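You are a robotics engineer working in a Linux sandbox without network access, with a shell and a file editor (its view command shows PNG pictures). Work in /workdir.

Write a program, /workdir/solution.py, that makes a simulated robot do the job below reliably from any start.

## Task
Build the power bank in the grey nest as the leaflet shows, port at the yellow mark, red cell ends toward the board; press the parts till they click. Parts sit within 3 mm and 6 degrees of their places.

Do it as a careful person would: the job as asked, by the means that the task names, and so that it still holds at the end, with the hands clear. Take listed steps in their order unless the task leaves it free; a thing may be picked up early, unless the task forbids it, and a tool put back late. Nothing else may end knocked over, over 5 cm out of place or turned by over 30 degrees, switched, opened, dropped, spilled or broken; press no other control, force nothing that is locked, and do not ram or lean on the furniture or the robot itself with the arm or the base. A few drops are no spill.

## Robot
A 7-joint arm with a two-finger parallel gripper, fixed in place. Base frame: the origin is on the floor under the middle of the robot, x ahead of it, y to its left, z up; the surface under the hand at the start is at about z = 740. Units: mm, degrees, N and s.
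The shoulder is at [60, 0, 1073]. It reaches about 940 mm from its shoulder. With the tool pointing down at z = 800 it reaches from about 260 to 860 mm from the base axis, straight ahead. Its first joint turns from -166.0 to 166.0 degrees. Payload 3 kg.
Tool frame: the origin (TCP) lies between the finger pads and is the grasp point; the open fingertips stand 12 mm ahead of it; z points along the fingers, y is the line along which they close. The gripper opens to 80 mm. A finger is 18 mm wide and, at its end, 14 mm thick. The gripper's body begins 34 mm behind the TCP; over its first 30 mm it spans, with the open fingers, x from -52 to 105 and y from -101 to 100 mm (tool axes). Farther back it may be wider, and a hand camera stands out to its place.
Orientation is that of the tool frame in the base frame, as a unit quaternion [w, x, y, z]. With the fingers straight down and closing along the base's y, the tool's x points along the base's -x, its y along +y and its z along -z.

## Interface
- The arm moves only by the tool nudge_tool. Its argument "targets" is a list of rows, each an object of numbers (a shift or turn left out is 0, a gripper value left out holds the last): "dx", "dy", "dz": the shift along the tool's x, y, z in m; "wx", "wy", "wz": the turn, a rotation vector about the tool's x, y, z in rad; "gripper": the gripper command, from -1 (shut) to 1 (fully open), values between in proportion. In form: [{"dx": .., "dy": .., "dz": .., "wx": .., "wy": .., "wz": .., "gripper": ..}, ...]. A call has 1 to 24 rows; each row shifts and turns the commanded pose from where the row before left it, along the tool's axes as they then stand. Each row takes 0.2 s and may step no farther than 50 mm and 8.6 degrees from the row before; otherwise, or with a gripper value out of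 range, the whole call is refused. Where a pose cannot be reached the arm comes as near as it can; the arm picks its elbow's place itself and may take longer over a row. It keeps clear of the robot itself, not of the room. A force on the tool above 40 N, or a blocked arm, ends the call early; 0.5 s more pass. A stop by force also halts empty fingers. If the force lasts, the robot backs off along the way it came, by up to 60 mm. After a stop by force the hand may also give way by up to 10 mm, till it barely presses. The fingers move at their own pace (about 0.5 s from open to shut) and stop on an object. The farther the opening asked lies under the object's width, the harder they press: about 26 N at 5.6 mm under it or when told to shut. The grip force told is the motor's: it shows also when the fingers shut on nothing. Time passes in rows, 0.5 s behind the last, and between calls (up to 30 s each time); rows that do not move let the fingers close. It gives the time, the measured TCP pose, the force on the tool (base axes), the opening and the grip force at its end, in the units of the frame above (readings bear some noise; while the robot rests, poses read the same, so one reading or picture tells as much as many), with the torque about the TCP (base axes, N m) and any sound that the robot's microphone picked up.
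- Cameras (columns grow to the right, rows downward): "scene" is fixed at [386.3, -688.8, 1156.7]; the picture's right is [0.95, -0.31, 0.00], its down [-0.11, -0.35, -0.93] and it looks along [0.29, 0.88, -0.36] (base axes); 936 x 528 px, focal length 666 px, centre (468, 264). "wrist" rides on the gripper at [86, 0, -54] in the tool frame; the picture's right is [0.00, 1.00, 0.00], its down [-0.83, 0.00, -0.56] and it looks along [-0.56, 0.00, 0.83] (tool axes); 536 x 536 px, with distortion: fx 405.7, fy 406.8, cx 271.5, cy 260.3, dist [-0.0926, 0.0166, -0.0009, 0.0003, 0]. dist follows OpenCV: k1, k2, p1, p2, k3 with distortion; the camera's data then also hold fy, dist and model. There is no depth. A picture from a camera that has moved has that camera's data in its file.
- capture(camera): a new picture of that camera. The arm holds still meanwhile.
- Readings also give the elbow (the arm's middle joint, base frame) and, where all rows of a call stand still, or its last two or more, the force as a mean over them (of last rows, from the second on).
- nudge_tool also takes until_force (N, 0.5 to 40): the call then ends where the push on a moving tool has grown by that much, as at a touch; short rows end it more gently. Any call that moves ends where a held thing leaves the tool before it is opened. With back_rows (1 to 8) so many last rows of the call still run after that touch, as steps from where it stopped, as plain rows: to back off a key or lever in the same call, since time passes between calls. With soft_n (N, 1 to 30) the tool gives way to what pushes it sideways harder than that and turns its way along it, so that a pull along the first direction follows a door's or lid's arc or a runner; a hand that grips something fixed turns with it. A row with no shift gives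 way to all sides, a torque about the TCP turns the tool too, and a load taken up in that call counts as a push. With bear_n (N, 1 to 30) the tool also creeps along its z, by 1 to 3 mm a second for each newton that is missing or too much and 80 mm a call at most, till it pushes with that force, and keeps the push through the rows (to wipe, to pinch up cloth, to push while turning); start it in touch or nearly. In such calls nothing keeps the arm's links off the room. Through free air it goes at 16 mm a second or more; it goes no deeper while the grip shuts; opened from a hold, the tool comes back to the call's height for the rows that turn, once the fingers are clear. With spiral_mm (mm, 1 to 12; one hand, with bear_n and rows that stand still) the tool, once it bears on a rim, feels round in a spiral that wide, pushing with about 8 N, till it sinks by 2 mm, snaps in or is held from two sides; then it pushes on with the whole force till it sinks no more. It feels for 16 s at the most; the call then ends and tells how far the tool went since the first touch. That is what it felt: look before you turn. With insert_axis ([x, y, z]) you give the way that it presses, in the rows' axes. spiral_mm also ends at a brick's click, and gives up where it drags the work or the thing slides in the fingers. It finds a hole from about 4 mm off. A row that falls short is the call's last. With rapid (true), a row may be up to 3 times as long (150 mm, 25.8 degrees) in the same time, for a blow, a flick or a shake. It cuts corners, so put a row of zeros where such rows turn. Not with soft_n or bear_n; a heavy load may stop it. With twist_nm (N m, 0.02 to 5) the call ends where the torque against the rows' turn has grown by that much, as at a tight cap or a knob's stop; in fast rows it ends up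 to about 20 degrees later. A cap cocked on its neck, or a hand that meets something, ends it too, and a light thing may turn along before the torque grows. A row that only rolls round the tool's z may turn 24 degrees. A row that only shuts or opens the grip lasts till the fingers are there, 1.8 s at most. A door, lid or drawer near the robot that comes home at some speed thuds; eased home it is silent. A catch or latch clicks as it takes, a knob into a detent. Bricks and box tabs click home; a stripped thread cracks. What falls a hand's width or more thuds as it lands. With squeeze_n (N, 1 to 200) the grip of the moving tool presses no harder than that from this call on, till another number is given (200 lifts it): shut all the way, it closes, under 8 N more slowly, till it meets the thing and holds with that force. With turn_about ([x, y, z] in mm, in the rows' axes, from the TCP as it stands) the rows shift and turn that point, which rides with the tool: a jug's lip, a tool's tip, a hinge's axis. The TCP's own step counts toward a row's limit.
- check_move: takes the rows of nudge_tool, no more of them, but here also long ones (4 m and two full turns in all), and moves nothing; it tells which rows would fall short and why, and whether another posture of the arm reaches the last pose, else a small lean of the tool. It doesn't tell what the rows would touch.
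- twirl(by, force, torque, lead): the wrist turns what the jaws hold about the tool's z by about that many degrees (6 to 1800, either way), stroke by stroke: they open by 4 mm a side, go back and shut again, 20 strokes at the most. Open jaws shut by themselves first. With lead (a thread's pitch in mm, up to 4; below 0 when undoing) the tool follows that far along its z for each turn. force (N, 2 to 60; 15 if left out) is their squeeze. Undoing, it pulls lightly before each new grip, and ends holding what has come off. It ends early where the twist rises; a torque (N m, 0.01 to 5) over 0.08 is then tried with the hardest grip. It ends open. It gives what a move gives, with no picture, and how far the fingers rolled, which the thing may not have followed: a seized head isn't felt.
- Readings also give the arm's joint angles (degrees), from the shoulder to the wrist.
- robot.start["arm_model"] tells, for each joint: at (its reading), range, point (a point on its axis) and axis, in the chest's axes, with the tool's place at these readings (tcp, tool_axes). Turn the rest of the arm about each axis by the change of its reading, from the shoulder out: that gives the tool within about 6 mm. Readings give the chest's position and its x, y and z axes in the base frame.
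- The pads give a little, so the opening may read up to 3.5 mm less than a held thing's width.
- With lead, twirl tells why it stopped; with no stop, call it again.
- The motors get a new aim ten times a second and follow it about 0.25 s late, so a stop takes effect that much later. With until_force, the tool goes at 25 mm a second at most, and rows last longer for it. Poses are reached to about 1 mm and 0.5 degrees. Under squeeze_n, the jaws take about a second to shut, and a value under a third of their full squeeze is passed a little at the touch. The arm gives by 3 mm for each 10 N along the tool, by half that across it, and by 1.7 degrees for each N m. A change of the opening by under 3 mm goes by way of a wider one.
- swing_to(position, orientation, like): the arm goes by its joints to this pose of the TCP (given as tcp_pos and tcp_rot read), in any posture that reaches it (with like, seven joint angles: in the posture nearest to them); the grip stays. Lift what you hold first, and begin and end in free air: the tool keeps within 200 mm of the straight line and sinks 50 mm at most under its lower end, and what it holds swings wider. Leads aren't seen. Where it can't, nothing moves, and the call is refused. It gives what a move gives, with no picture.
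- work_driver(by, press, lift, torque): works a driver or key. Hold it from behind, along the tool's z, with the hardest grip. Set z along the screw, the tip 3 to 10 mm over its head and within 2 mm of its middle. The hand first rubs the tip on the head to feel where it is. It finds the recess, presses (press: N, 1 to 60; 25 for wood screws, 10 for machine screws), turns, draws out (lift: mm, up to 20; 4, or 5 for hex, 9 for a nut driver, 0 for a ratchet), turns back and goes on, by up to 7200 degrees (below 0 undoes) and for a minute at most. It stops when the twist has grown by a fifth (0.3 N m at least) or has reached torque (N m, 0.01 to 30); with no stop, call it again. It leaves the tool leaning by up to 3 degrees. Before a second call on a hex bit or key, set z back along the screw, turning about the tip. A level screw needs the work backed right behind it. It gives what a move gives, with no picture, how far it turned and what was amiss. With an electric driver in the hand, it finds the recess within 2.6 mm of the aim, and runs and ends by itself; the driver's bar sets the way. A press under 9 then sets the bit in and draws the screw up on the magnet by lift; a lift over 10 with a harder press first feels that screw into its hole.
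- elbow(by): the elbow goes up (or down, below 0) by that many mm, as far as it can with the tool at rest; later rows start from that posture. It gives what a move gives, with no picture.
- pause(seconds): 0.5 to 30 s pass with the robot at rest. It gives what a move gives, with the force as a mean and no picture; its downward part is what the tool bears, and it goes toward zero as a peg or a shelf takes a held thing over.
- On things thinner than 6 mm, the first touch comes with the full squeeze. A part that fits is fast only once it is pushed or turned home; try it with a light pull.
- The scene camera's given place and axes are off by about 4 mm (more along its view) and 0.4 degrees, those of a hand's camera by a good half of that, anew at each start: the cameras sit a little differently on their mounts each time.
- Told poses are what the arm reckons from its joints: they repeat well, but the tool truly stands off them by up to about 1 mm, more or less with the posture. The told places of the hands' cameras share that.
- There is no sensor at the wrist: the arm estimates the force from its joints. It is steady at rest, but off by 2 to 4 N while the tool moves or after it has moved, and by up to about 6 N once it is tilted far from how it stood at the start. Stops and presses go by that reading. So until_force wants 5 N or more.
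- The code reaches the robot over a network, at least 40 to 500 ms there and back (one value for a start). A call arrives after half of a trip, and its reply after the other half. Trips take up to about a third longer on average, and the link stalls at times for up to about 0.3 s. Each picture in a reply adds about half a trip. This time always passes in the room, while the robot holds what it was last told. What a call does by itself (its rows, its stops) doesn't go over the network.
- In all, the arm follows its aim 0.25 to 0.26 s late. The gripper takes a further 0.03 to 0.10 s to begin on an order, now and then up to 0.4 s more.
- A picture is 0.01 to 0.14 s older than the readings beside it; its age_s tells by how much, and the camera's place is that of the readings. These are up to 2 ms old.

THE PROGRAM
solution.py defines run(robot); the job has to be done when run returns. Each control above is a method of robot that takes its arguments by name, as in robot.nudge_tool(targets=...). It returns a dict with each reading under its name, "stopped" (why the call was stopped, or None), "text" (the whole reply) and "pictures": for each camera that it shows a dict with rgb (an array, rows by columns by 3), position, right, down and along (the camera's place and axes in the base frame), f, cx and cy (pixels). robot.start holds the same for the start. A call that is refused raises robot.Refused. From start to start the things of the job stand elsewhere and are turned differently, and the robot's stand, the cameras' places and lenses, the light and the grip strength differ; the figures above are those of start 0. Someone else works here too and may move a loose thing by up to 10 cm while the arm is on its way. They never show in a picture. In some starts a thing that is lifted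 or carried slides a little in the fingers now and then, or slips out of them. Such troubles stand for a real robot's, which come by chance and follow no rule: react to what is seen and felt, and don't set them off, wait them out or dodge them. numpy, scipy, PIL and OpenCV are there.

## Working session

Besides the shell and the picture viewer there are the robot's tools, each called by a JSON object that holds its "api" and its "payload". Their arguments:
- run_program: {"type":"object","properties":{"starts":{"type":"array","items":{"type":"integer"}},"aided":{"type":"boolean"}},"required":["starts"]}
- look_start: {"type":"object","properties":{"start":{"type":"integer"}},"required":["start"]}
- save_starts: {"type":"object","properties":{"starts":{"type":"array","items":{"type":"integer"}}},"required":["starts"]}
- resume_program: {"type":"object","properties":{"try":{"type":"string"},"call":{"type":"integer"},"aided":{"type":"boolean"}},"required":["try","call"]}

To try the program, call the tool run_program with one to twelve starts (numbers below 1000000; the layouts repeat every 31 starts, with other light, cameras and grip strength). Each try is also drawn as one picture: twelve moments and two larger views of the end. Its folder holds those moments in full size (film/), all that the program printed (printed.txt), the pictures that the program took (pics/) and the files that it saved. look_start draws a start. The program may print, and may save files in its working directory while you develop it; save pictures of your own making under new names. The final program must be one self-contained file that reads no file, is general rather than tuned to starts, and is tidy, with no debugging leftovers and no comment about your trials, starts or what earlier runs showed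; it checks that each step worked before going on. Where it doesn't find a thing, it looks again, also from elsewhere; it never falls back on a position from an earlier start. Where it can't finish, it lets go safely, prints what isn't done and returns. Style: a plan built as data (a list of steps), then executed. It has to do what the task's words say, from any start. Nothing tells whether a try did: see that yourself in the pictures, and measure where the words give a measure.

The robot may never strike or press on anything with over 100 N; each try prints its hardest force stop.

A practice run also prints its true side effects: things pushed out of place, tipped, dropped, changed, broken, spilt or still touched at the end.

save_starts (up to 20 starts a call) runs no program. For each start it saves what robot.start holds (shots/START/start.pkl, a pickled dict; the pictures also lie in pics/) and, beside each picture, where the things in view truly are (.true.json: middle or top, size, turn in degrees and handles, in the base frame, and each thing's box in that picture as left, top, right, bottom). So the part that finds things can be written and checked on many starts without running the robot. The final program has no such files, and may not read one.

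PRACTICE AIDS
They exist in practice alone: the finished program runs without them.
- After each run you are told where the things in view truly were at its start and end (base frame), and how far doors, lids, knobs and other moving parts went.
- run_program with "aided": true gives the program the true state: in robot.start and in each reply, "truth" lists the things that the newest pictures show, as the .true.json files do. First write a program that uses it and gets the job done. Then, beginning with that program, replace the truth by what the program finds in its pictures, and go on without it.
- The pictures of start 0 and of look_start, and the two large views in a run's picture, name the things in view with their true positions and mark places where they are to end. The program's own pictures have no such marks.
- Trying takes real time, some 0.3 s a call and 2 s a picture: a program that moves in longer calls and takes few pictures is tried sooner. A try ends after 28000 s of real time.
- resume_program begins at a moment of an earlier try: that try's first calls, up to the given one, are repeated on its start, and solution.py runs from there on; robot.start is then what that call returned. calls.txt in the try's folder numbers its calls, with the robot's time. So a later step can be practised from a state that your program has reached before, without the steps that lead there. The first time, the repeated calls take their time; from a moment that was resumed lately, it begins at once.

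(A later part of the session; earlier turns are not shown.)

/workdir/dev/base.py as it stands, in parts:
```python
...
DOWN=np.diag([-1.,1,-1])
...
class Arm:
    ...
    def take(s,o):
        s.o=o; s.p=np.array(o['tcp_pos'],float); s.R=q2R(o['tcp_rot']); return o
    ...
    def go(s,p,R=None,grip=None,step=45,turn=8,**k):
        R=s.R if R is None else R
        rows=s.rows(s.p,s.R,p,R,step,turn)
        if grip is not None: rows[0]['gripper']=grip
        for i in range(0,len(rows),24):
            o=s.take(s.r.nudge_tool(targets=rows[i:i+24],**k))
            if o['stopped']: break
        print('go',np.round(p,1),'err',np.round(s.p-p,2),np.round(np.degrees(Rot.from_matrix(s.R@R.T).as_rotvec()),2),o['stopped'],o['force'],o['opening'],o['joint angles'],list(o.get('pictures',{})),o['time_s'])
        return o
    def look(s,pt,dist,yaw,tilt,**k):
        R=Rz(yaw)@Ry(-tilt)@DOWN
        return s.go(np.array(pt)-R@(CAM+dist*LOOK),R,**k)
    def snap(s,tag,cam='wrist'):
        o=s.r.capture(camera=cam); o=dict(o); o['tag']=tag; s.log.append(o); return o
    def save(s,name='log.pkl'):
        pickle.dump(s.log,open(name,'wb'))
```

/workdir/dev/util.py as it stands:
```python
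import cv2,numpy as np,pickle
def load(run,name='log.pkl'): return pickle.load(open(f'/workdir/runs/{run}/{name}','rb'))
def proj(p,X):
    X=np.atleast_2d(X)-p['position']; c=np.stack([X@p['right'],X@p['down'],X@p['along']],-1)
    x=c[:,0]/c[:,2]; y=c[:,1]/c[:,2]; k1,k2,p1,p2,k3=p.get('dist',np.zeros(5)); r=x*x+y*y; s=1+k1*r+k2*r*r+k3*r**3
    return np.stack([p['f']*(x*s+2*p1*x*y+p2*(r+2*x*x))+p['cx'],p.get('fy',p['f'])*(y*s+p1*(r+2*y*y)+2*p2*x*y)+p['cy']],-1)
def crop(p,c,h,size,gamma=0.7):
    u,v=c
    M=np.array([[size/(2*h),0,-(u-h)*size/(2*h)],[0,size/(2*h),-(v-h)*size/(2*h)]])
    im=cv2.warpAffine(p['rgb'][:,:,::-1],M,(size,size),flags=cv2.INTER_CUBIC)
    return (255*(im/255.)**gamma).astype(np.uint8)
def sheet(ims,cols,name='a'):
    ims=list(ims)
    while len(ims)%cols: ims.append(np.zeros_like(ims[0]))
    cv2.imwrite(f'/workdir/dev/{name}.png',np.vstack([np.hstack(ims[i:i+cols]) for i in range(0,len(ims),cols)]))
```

View /workdir/dev/a.png

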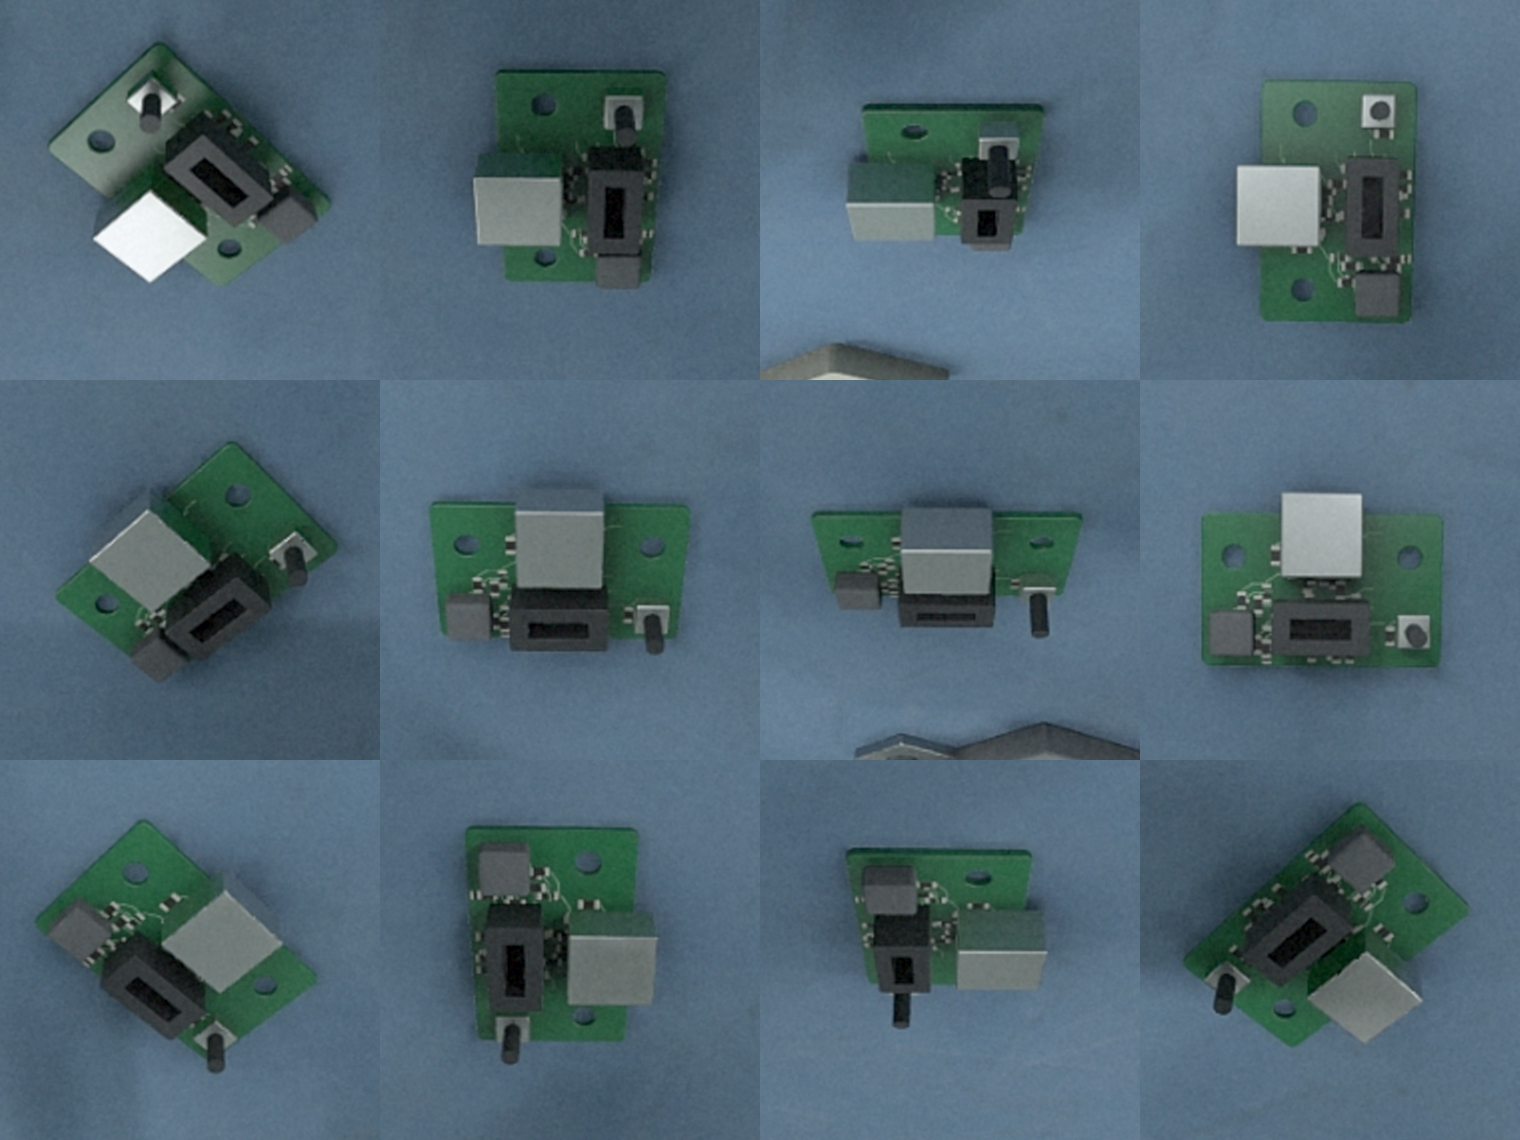

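View /workdir/dev/b.png

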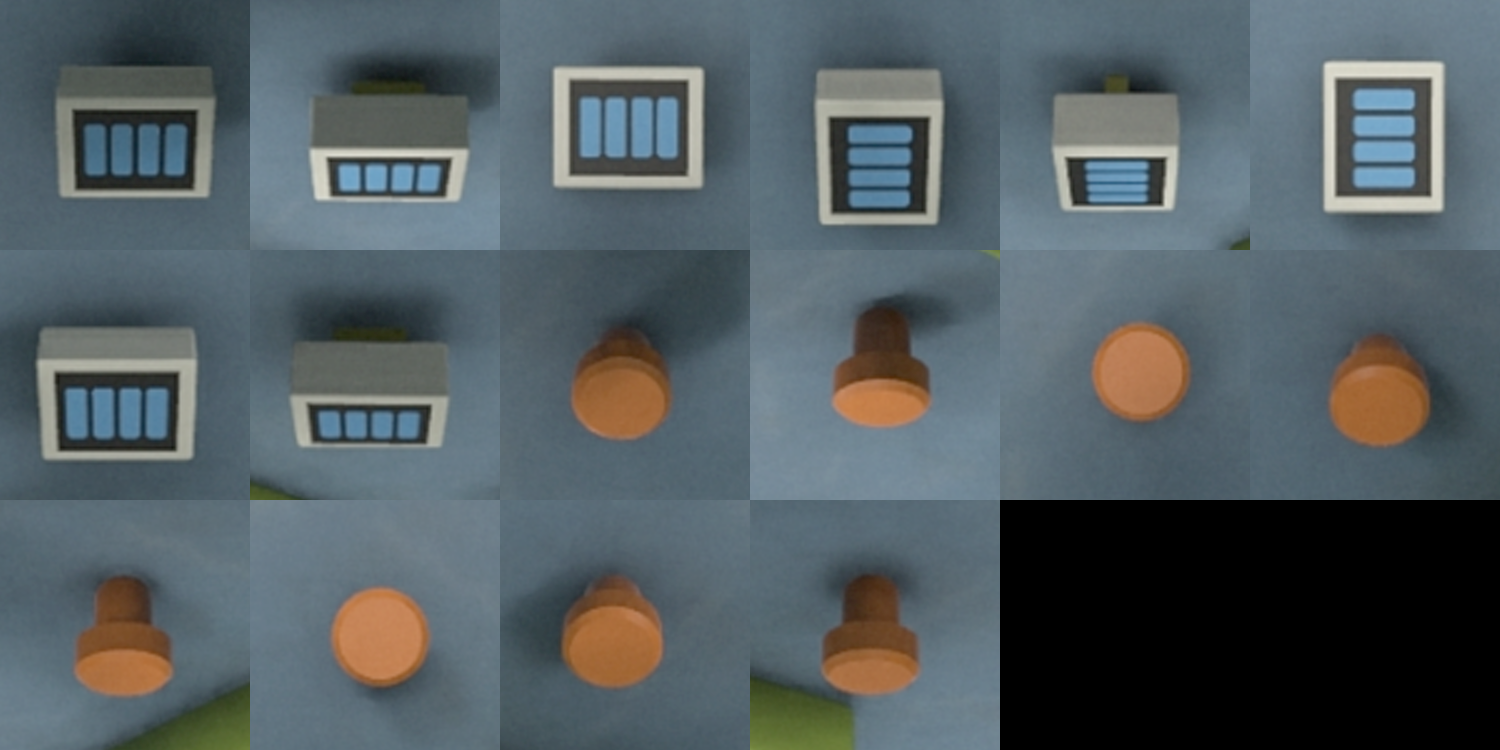

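```bash
cd /workdir/dev; python3 - <<'E'
from util import *
L=load('005_start13')
for o in L:
    if o['tag']=='lower shell': print([t['centre'] for t in o['truth'] if t['name']=='lower shell'],end='')
sheet([crop(o['pictures']['wrist'],(268,268),268,300) for o in L if o['tag']=='lower shell'],5)
sheet([crop(o['pictures']['wrist'],(271,260),190,420) for o in L if o['tag'] in('upper shell')],4,'b')
E
```

```text
[[561.0, 116.0, 749.0]][[501.0, 41.0, 749.0]][[501.0, 41.0, 749.0]][[501.0, 41.0, 749.0]][[501.0, 41.0, 749.0]][[501.0, 41.0, 749.0]][[501.0, 41.0, 749.0]][[501.0, 41.0, 749.0]][[501.0, 41.0, 749.0]][[501.0, 41.0, 749.0]][[501.0, 41.0, 749.0]][[501.0, 41.0, 749.0]][[501.0, 41.0, 749.0]][[501.0, 41.0, 749.0]]
```

View /workdir/dev/a.png

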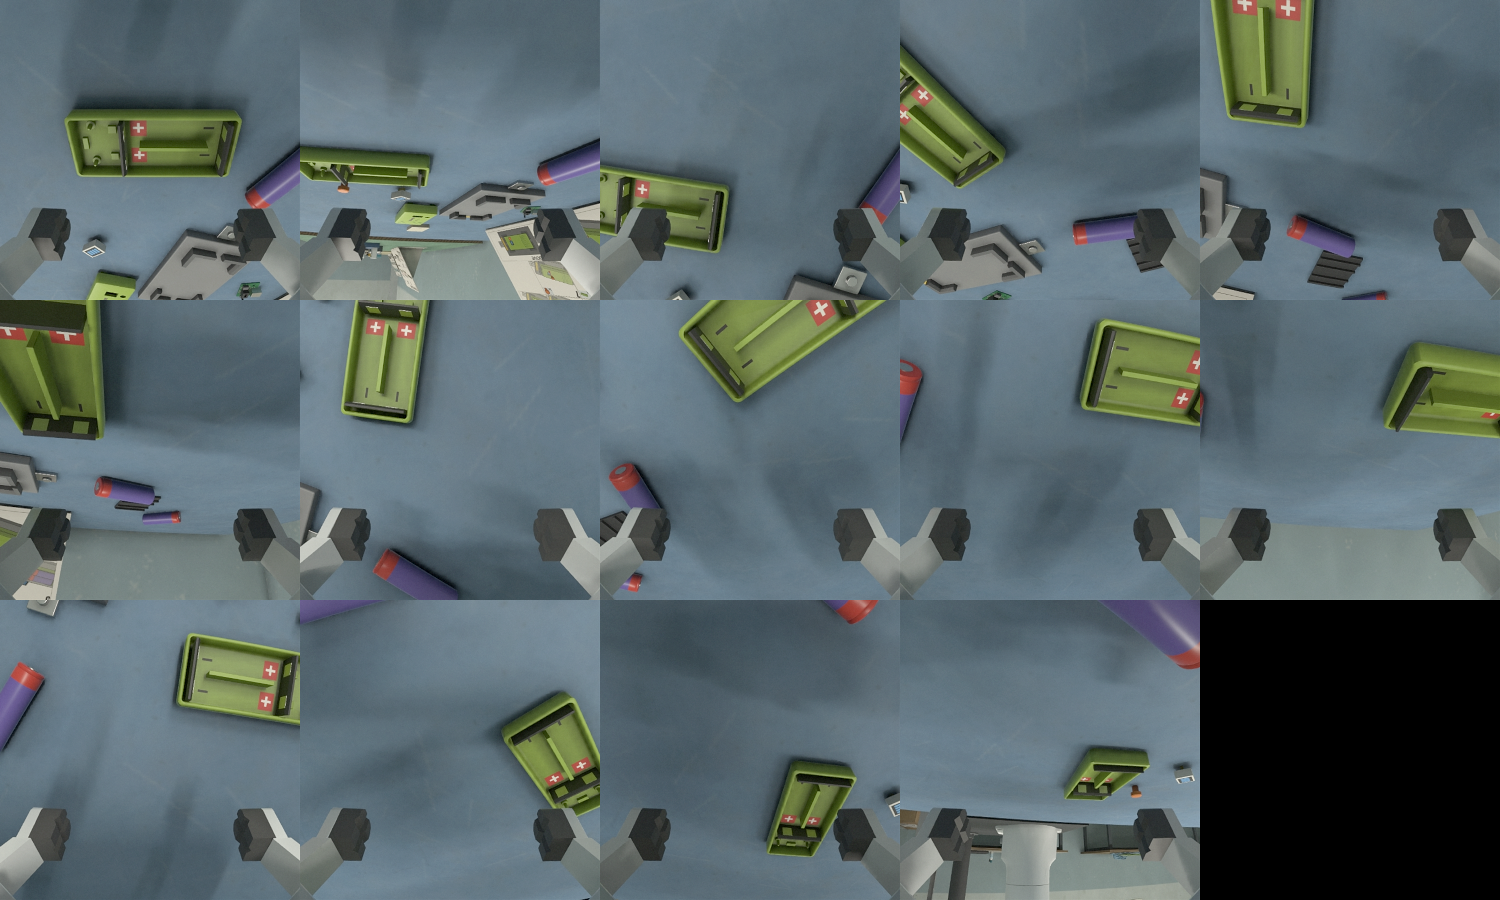

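View /workdir/dev/b.png

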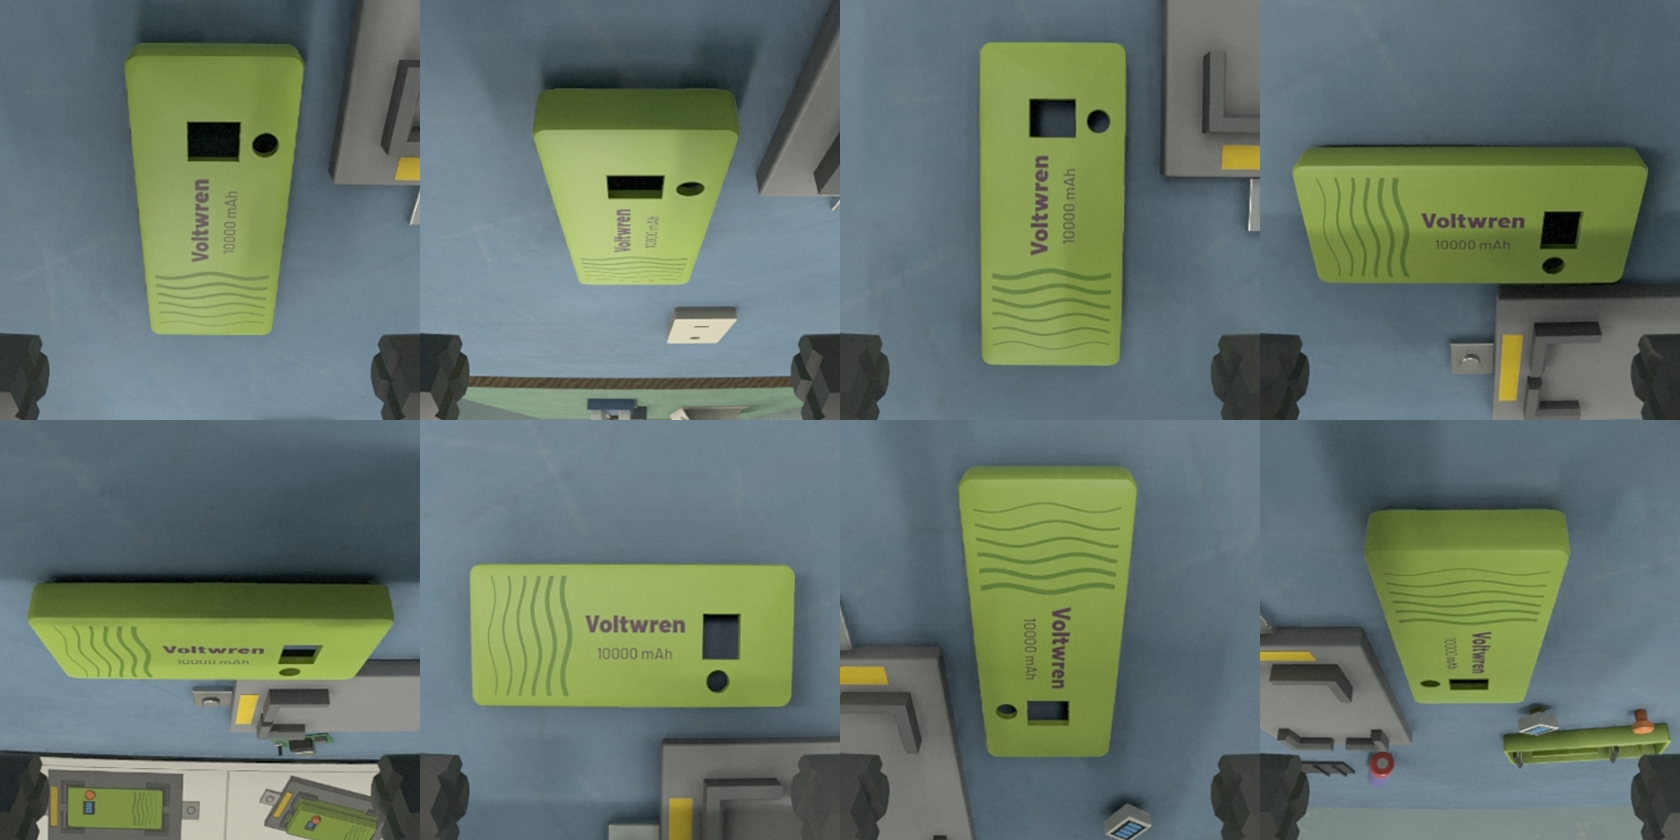

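```bash
cd /workdir; cat dev/base.py > solution.py; cat >> solution.py <<'E'
def run(robot):
    a=Arm(robot)
    o=a.go([480,100,1000],DOWN); T=a.snap('over')['truth']
    for n in ['lower shell','battery cell']:
        t=min([t for t in T if t['name']==n],key=lambda t:t['centre'][0]); c=np.array(t['centre']); az=np.degrees(np.arctan2(c[1],c[0]-60))
        d=155 if 'shell' in n else 135
        step=45 if n in('circuit board','lower shell') else 90
        ys=sorted([(t['yaw']+k*step-az+105)%360-105+az for k in range(360//step)])
        ys=[y for y in ys if y-az<195]
        a.go([*a.p[:2],900]); a.look(c,220,ys[0],0)
        for i,y in enumerate(ys):
            if i: a.look(c,d+10,(y+ys[i-1])/2,0)
            a.look(c,d,y,0); T=a.snap(n)['truth']
            c=np.array(min([t for t in T if t['name']==n],key=lambda t:t['centre'][0])['centre'])
            if step==90 or abs((y-t['yaw']+1)%90)<2:
                a.look(c,d,y,25); a.snap(n)
                if y-az<100: a.look(c,d+5,y,-30); a.snap(n)
        a.look(c,220,ys[-1],0); a.look(c,220,(ys[-1]+az)/2,0); a.look(c,220,az,0)
    a.go([480,100,1000],DOWN)
    for g in (1,0.6,0.3,0,-0.3,-0.6,-1):
        o=a.take(robot.nudge_tool(targets=[dict(gripper=g)])); print(g,o['opening'],o['gripper_force']); a.snap('fingers'); 
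    a.save()
E
sed -i "s/^        print('go'/        if o['stopped'] or np.abs(s.p-p).max()>3: print('go'/" dev/base.py solution.py
```

```text
(no output)
```

{"api": "run_program", "payload": {"starts": [18], "aided": true}}

```text
start 18: the program ran to its end; ended at 110 s after 79 calls; force stops 0; side effects: none; picture: runs/006_start18/film.png
truly, at the start (base frame, mm): lower shell middle [590.0, 22.0, 749.0], turned -22.0 degrees; circuit board middle [674.0, -99.0, 746.0], turned 109.0 degrees; battery cell middle [642.0, 228.0, 750.0], turned 20.0 degrees; battery cell middle [839.0, 219.0, 750.0], turned 70.0 degrees; display module middle [795.0, -26.0, 747.0], turned -127.0 degrees; upper shell middle [486.0, -155.0, 749.0], turned -137.0 degrees; push button middle [761.0, -278.0, 747.0], turned 61.0 degrees
truly, at the end (base frame, mm): lower shell middle [590.0, 22.0, 749.0], turned -22.0 degrees; circuit board middle [674.0, -99.0, 746.0], turned 109.0 degrees; battery cell middle [642.0, 228.0, 750.0], turned 20.0 degrees; battery cell middle [839.0, 219.0, 750.0], turned 70.0 degrees; display module middle [795.0, -26.0, 747.0], turned -127.0 degrees; upper shell middle [486.0, -155.0, 749.0], turned -137.0 degrees; push button middle [761.0, -278.0, 747.0], turned 61.0 degrees
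1 80.0 0.1
0.6 63.9 0.0
0.3 52.1 0.1
0 40.0 0.0
-0.3 27.9 0.0
-0.6 16.1 0.1
-1 0.0 16.4
```

```bash
cd /workdir/dev; python3 - <<'E'
from util import *
import glob
L=load(sorted(glob.glob('../runs/*start18'))[-1].split('/')[-1])
S=[o for o in L if o['tag']=='lower shell']
sheet([crop(o['pictures']['wrist'],(271,250),200,460) for o in S][:12],4)
sheet([crop(o['pictures']['wrist'],(271,260),130,300) for o in L if o['tag'] in('battery cell')][:6]+[crop(o['pictures']['wrist'],(271,400),130,300) for o in L if o['tag'] in('fingers')][3:],5,'b')
E
```

```text
(no output)
```

View /workdir/dev/a.png

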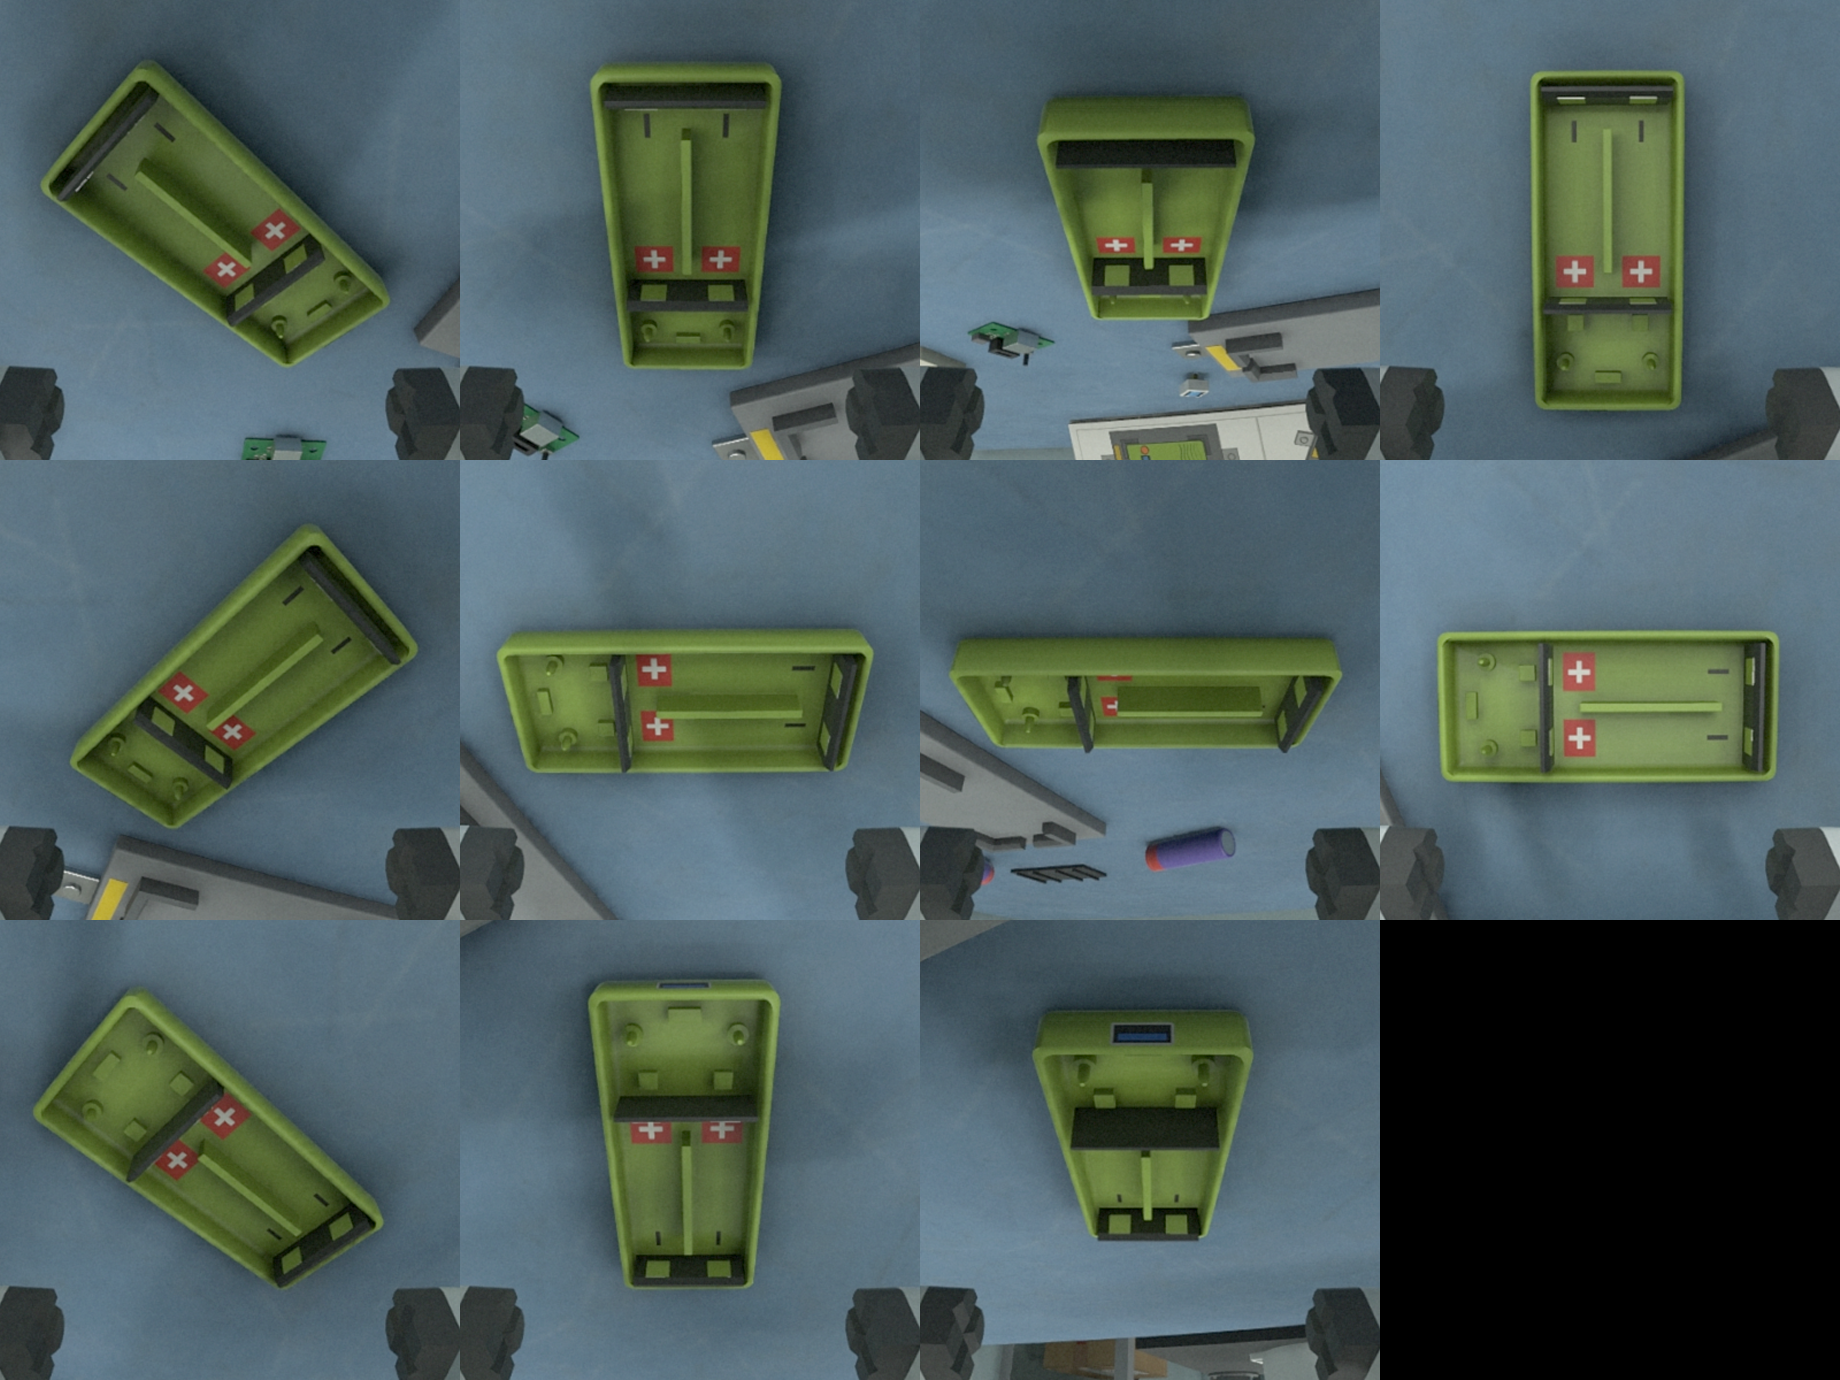

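View /workdir/dev/b.png

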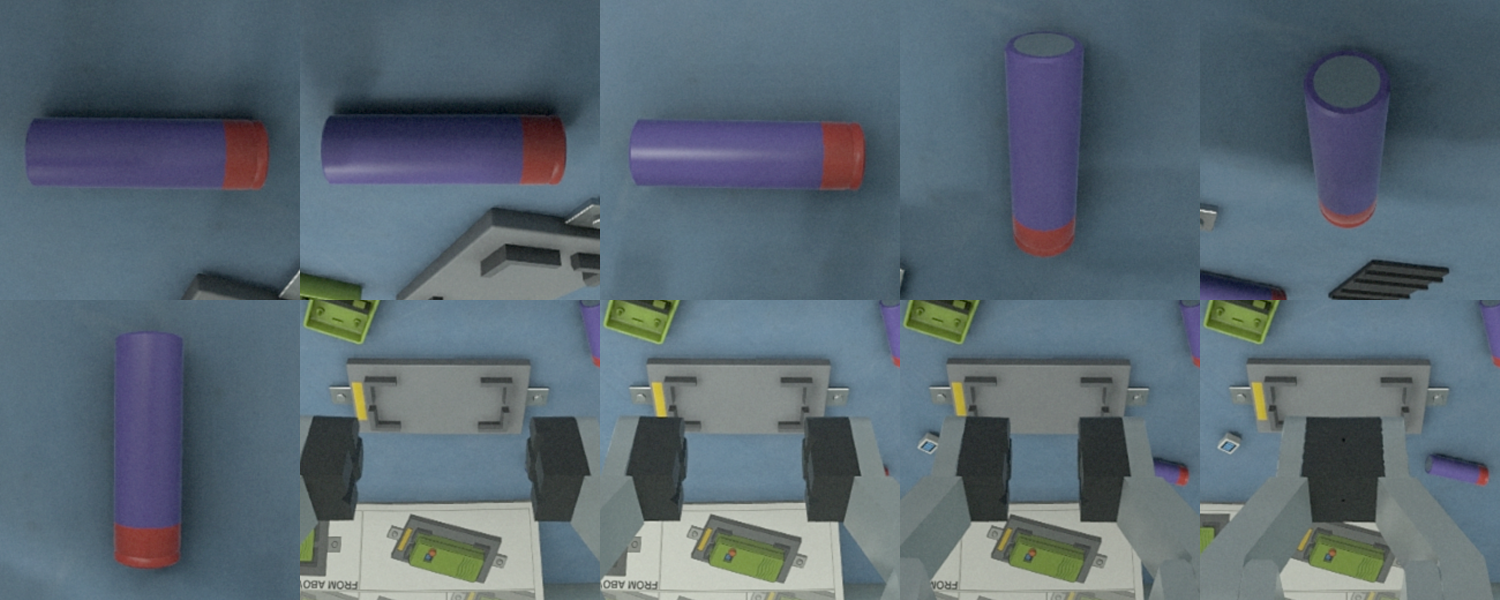

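```bash
cd /workdir/dev; python3 - <<'E'
from util import *
ims=[]
for s in range(31):
    d=pickle.load(open(f'../shots/{s}/start.pkl','rb')); p=d['pictures']['wrist']
    R=np.array(d['arm_model']['tool_axes']).T
    im=p['rgb']
    if s<31: print(s,np.round(R.T@(p['position']-d['tcp_pos']),1),np.round(R.T@p['along'],4),np.round(R.T@p['right'],4),p['f'],p['fy'],p['cx'],p['cy'],p['dist'][:2],np.median(im[20:200,100:400].reshape(-1,3),0),np.round((im[20:200,100:400,1]-cv2.GaussianBlur(im[20:200,100:400,1].astype(float),(0,0),3)).std(),1))
    ims.append(cv2.resize(im[:,:,::-1],(200,200),interpolation=cv2.INTER_AREA))
sheet(ims,8)
L=load('005_start1')
sheet([crop(o['pictures']['wrist'],(271,260),200,440) for o in L if o['tag']=='nest'][:6],3,'b')
E
```

```text
0 [ 85.1   0.5 -54.8] [-5.626e-01  3.000e-04  8.267e-01] [-5.e-04  1.e+00 -8.e-04] 405.7 406.8 271.5 260.3 [-0.0926  0.0166] [61. 81. 99.] 1.4
1 [ 86.7  -0.5 -54.7] [-5.627e-01  1.000e-04  8.266e-01] [4.e-04 1.e+00 2.e-04] 405.7 406.8 271.5 260.3 [-0.0926  0.0166] [ 63.  87. 108.] 2.0
2 [ 86.9  -0.6 -55. ] [-5.612e-01 -5.000e-04  8.276e-01] [2.e-04 1.e+00 8.e-04] 405.7 406.8 271.5 260.3 [-0.0926  0.0166] [ 72.  93. 111.] 2.6
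3 [ 85.   -1.2 -54.7] [-0.5617 -0.0009  0.8273] [-1.e-04  1.e+00  1.e-03] 405.7 406.8 271.5 260.3 [-0.0926  0.0166] [61. 80. 98.] 1.1
4 [ 84.9   0.6 -54.8] [-5.621e-01 -5.000e-04  8.272e-01] [-0.e+00  1.e+00  6.e-04] 405.7 406.8 271.5 260.3 [-0.0926  0.0166] [ 66.  90. 108.] 5.5
5 [ 85.4  -1.  -54.8] [-0.5624  0.0013  0.8269] [ 2.0e-04  1.0e+00 -1.4e-03] 405.7 406.8 271.5 260.3 [-0.0926  0.0166] [53. 69. 81.] 0.9
6 [ 84.6   0.3 -55. ] [-5.630e-01  1.000e-04  8.265e-01] [3.e-04 1.e+00 1.e-04] 405.7 406.8 271.5 260.3 [-0.0926  0.0166] [ 62.  83. 104.] 1.2
7 [ 84.8  -0.1 -55. ] [-0.5622 -0.0009  0.8271] [-6.e-04  1.e+00  7.e-04] 405.7 406.8 271.5 260.3 [-0.0926  0.0166] [ 81. 111. 138.] 3.8
8 [ 85.8  -0.7 -54.8] [-0.5624  0.0011  0.8268] [ 1.8e-03  1.0e+00 -1.0e-04] 405.7 406.8 271.5 260.3 [-0.0926  0.0166] [ 62.  88. 113.] 1.1
9 [ 85.4  -0.8 -54.9] [-5.619e-01  5.000e-04  8.272e-01] [ 5.e-04  1.e+00 -1.e-04] 405.7 406.8 271.5 260.3 [-0.0926  0.0166] [ 60.  83. 102.] 1.4
10 [ 84.6   0.  -54.9] [-0.563   0.      0.8265] [-4.e-04  1.e+00 -3.e-04] 405.7 406.8 271.5 260.3 [-0.0926  0.0166] [ 69.  88. 103.] 2.1
11 [ 84.5  -0.1 -54.7] [-0.5618  0.0011  0.8272] [ 1.e-03  1.e+00 -7.e-04] 405.7 406.8 271.5 260.3 [-0.0926  0.0166] [ 69.  97. 123.] 2.7
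12 [ 86.8   0.2 -55.2] [-5.633e-01 -3.000e-04  8.262e-01] [9.e-04 1.e+00 1.e-03] 405.7 406.8 271.5 260.3 [-0.0926  0.0166] [66. 87. 97.] 8.1
13 [ 86.3   0.5 -54.8] [-0.5611 -0.0016  0.8277] [-9.0e-04  1.0e+00  1.2e-03] 405.7 406.8 271.5 260.3 [-0.0926  0.0166] [67. 85. 96.] 2.2
14 [ 84.7   0.5 -55. ] [-0.561  -0.0014  0.8279] [4.e-04 1.e+00 2.e-03] 405.7 406.8 271.5 260.3 [-0.0926  0.0166] [ 61.  82. 101.] 0.8
15 [ 84.6   0.8 -55. ] [-5.632e-01 -1.000e-04  8.263e-01] [1.e-04 1.e+00 3.e-04] 405.7 406.8 271.5 260.3 [-0.0926  0.0166] [ 83. 110. 137.] 1.0
16 [ 86.2  -1.1 -54.8] [-5.620e-01 -4.000e-04  8.272e-01] [-0.e+00  1.e+00  5.e-04] 405.7 406.8 271.5 260.3 [-0.0926  0.0166] [ 97. 125. 148.] 2.3
17 [ 86.1  -1.1 -54.8] [-5.621e-01  2.000e-04  8.271e-01] [-4.e-04  1.e+00 -6.e-04] 405.7 406.8 271.5 260.3 [-0.0926  0.0166] [ 72.  96. 114.] 1.0
18 [ 85.4  -1.1 -54.9] [-5.616e-01  7.000e-04  8.274e-01] [ 4.e-04  1.e+00 -5.e-04] 405.7 406.8 271.5 260.3 [-0.0926  0.0166] [57. 78. 91.] 3.9
19 [ 86.1   1.3 -55.1] [-5.624e-01  5.000e-04  8.269e-01] [-1.e-04  1.e+00 -7.e-04] 405.7 406.8 271.5 260.3 [-0.0926  0.0166] [ 61.  86. 111.] 1.4
20 [ 85.8  -1.  -54.8] [-5.619e-01  2.000e-04  8.272e-01] [6.e-04 1.e+00 1.e-04] 405.7 406.8 271.5 260.3 [-0.0926  0.0166] [ 82. 103. 116.] 8.3
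21 [ 84.6  -0.1 -55.1] [-5.632e-01 -7.000e-04  8.263e-01] [-0.e+00  1.e+00  9.e-04] 405.7 406.8 271.5 260.3 [-0.0926  0.0166] [ 68.  98. 127.] 4.1
22 [ 85.3  -0.8 -54.8] [-5.612e-01 -1.000e-04  8.277e-01] [-1.e-04  1.e+00 -0.e+00] 405.7 406.8 271.5 260.3 [-0.0926  0.0166] [ 69.  98. 128.] 1.0
23 [ 84.7  -0.3 -55.1] [-5.612e-01  4.000e-04  8.276e-01] [8.e-04 1.e+00 0.e+00] 405.7 406.8 271.5 260.3 [-0.0926  0.0166] [ 68.  95. 126.] 1.9
24 [ 85.5   0.7 -54.9] [-5.618e-01 -6.000e-04  8.273e-01] [7.0e-04 1.0e+00 1.2e-03] 405.7 406.8 271.5 260.3 [-0.0926  0.0166] [ 63.  86. 106.] 4.4
25 [ 86.5  -0.8 -54.8] [-0.5631  0.      0.8263] [3.e-04 1.e+00 2.e-04] 405.7 406.8 271.5 260.3 [-0.0926  0.0166] [ 78. 114. 148.] 1.8
26 [ 86.6  -0.5 -54.7] [-5.634e-01  5.000e-04  8.262e-01] [ 6.e-04  1.e+00 -2.e-04] 405.7 406.8 271.5 260.3 [-0.0926  0.0166] [ 63.  85. 101.] 1.5
27 [ 84.6  -0.  -54.9] [-0.5625  0.      0.8268] [ 0.  1. -0.] 405.7 406.8 271.5 260.3 [-0.0926  0.0166] [ 67.  90. 113.] 1.7
28 [ 85.9  -1.  -54.9] [-5.623e-01 -7.000e-04  8.270e-01] [-3.e-04  1.e+00  6.e-04] 405.7 406.8 271.5 260.3 [-0.0926  0.0166] [ 60.  83. 104.] 2.8
29 [ 84.9   1.2 -55.1] [-5.632e-01  6.000e-04  8.264e-01] [ 2.e-04  1.e+00 -6.e-04] 405.7 406.8 271.5 260.3 [-0.0926  0.0166] [48. 73. 98.] 0.9
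30 [ 85.8  -1.  -54.9] [-0.5615  0.0013  0.8275] [ 5.0e-04  1.0e+00 -1.3e-03] 405.7 406.8 271.5 260.3 [-0.0926  0.0166] [58. 78. 91.] 3.9
```

View /workdir/dev/a.png

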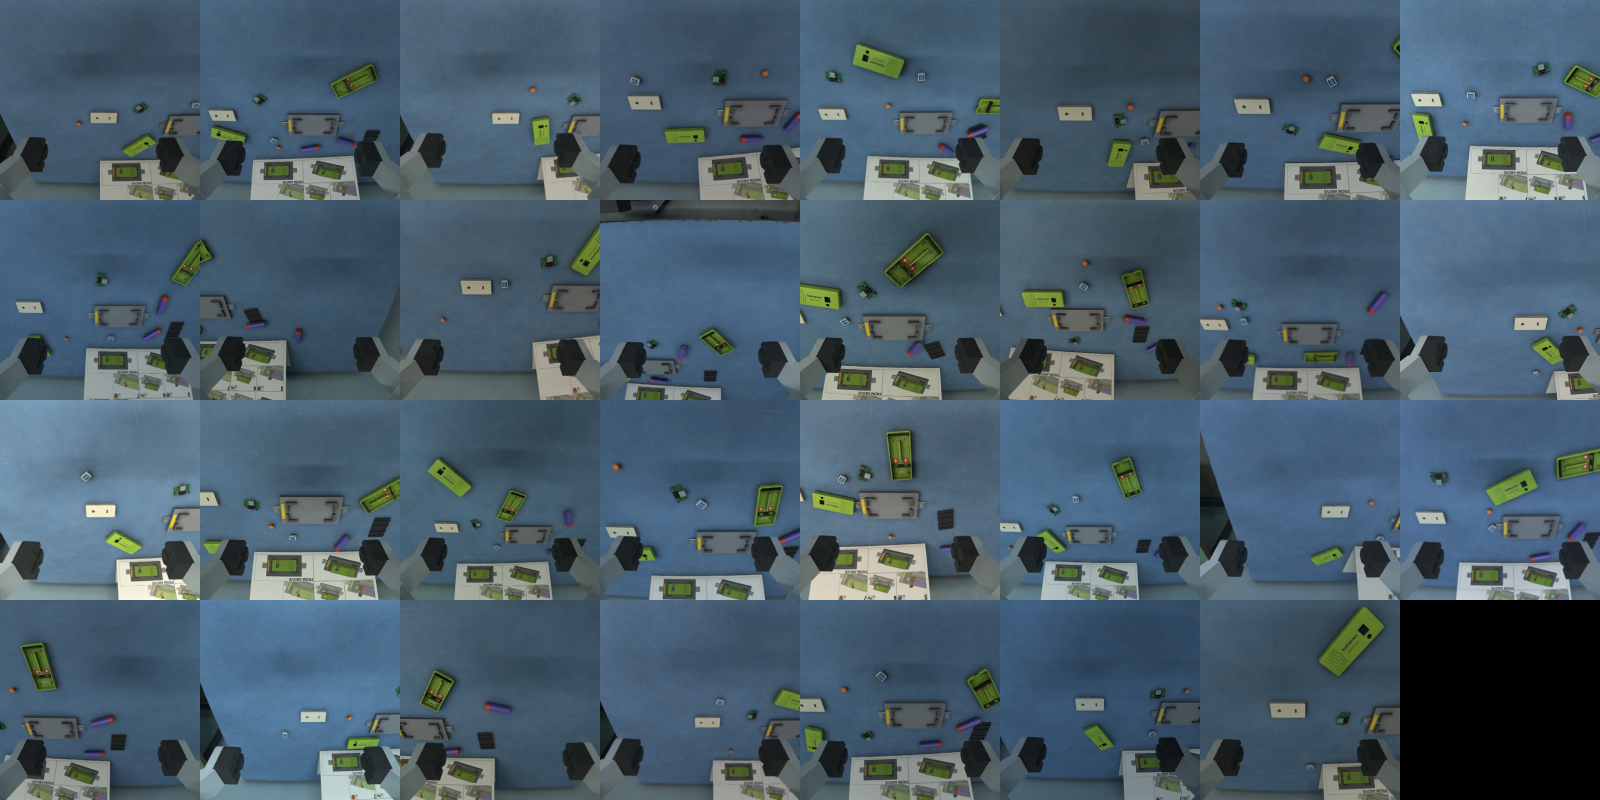

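View /workdir/dev/b.png

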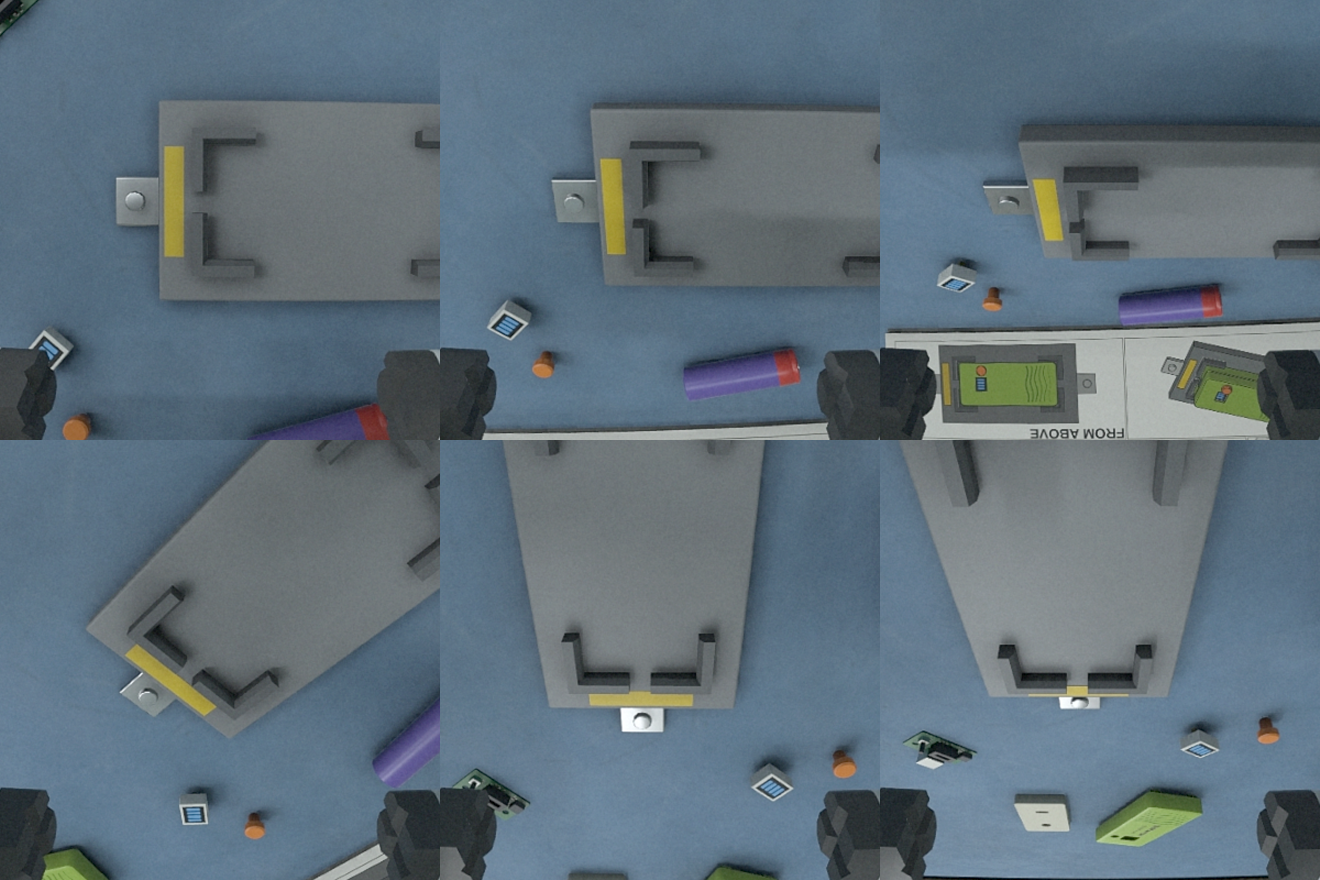

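```bash
cd /workdir/dev; cat >> util.py <<'E'
def rect(p,c,yaw,z,hx,hy,s,grid=5,gamma=0.7):
    xs=np.arange(-hx,hx,1/s); ys=np.arange(hy,-hy,-1/s); X,Y=np.meshgrid(xs,ys); a=np.radians(yaw)
    P=np.stack([c[0]+X*np.cos(a)-Y*np.sin(a),c[1]+X*np.sin(a)+Y*np.cos(a),np.full_like(X,z)],-1).reshape(-1,3)
    uv=proj(p,P).reshape(*X.shape,2).astype(np.float32)
    im=cv2.remap(np.ascontiguousarray(p['rgb'][:,:,::-1]),uv[...,0],uv[...,1],cv2.INTER_CUBIC); im=(255*(im/255.)**gamma).astype(np.uint8)
    ov=im.copy()
    for x in range(-int(hx//grid)*grid,int(hx),grid):
        cv2.line(ov,(int((x+hx)*s),0),(int((x+hx)*s),9999),(255,255,255),1)
        if x%(2*grid)==0: cv2.putText(im,str(x),(int((x+hx)*s)-8,12),0,0.4,(0,255,255),1)
    for y in range(-int(hy//grid)*grid,int(hy),grid):
        cv2.line(ov,(0,int((hy-y)*s)),(9999,int((hy-y)*s)),(255,255,255),1)
        if y%(2*grid)==0: cv2.putText(im,str(y),(2,int((hy-y)*s)+4),0,0.4,(0,255,255),1)
    return cv2.addWeighted(im,0.8,ov,0.2,0)
E
python3 - <<'E'
from util import *
W=lambda o:o['pictures']['wrist']
L=load('006_start18'); S=[W(o) for o in L if o['tag']=='lower shell']
a=rect(S[3],(590,22),-22,742.5,65,32,7)
L=load('005_start13'); S=[W(o) for o in L if o['tag']=='upper shell']
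b=rect(S[5],(589,-156),90,758,65,32,7)
L=load('005_start1'); S=[W(o) for o in L if o['tag']=='circuit board']
c=np.hstack([rect(S[7],(578,23),-138,741.6,22.75,22.4,10),rect(S[7],(578,23),-138,750.5,22.75,22.4,10)])
L=load('004_start0'); S=[W(o) for o in L if o['tag']=='nest']
d=rect(S[0],(686,142),-90,750,105,51.7,13/3,10)
sheet([cv2.resize(i,(910,448)) for i in (a,b,c,d)],2)
E
```

```text
(no output)
```

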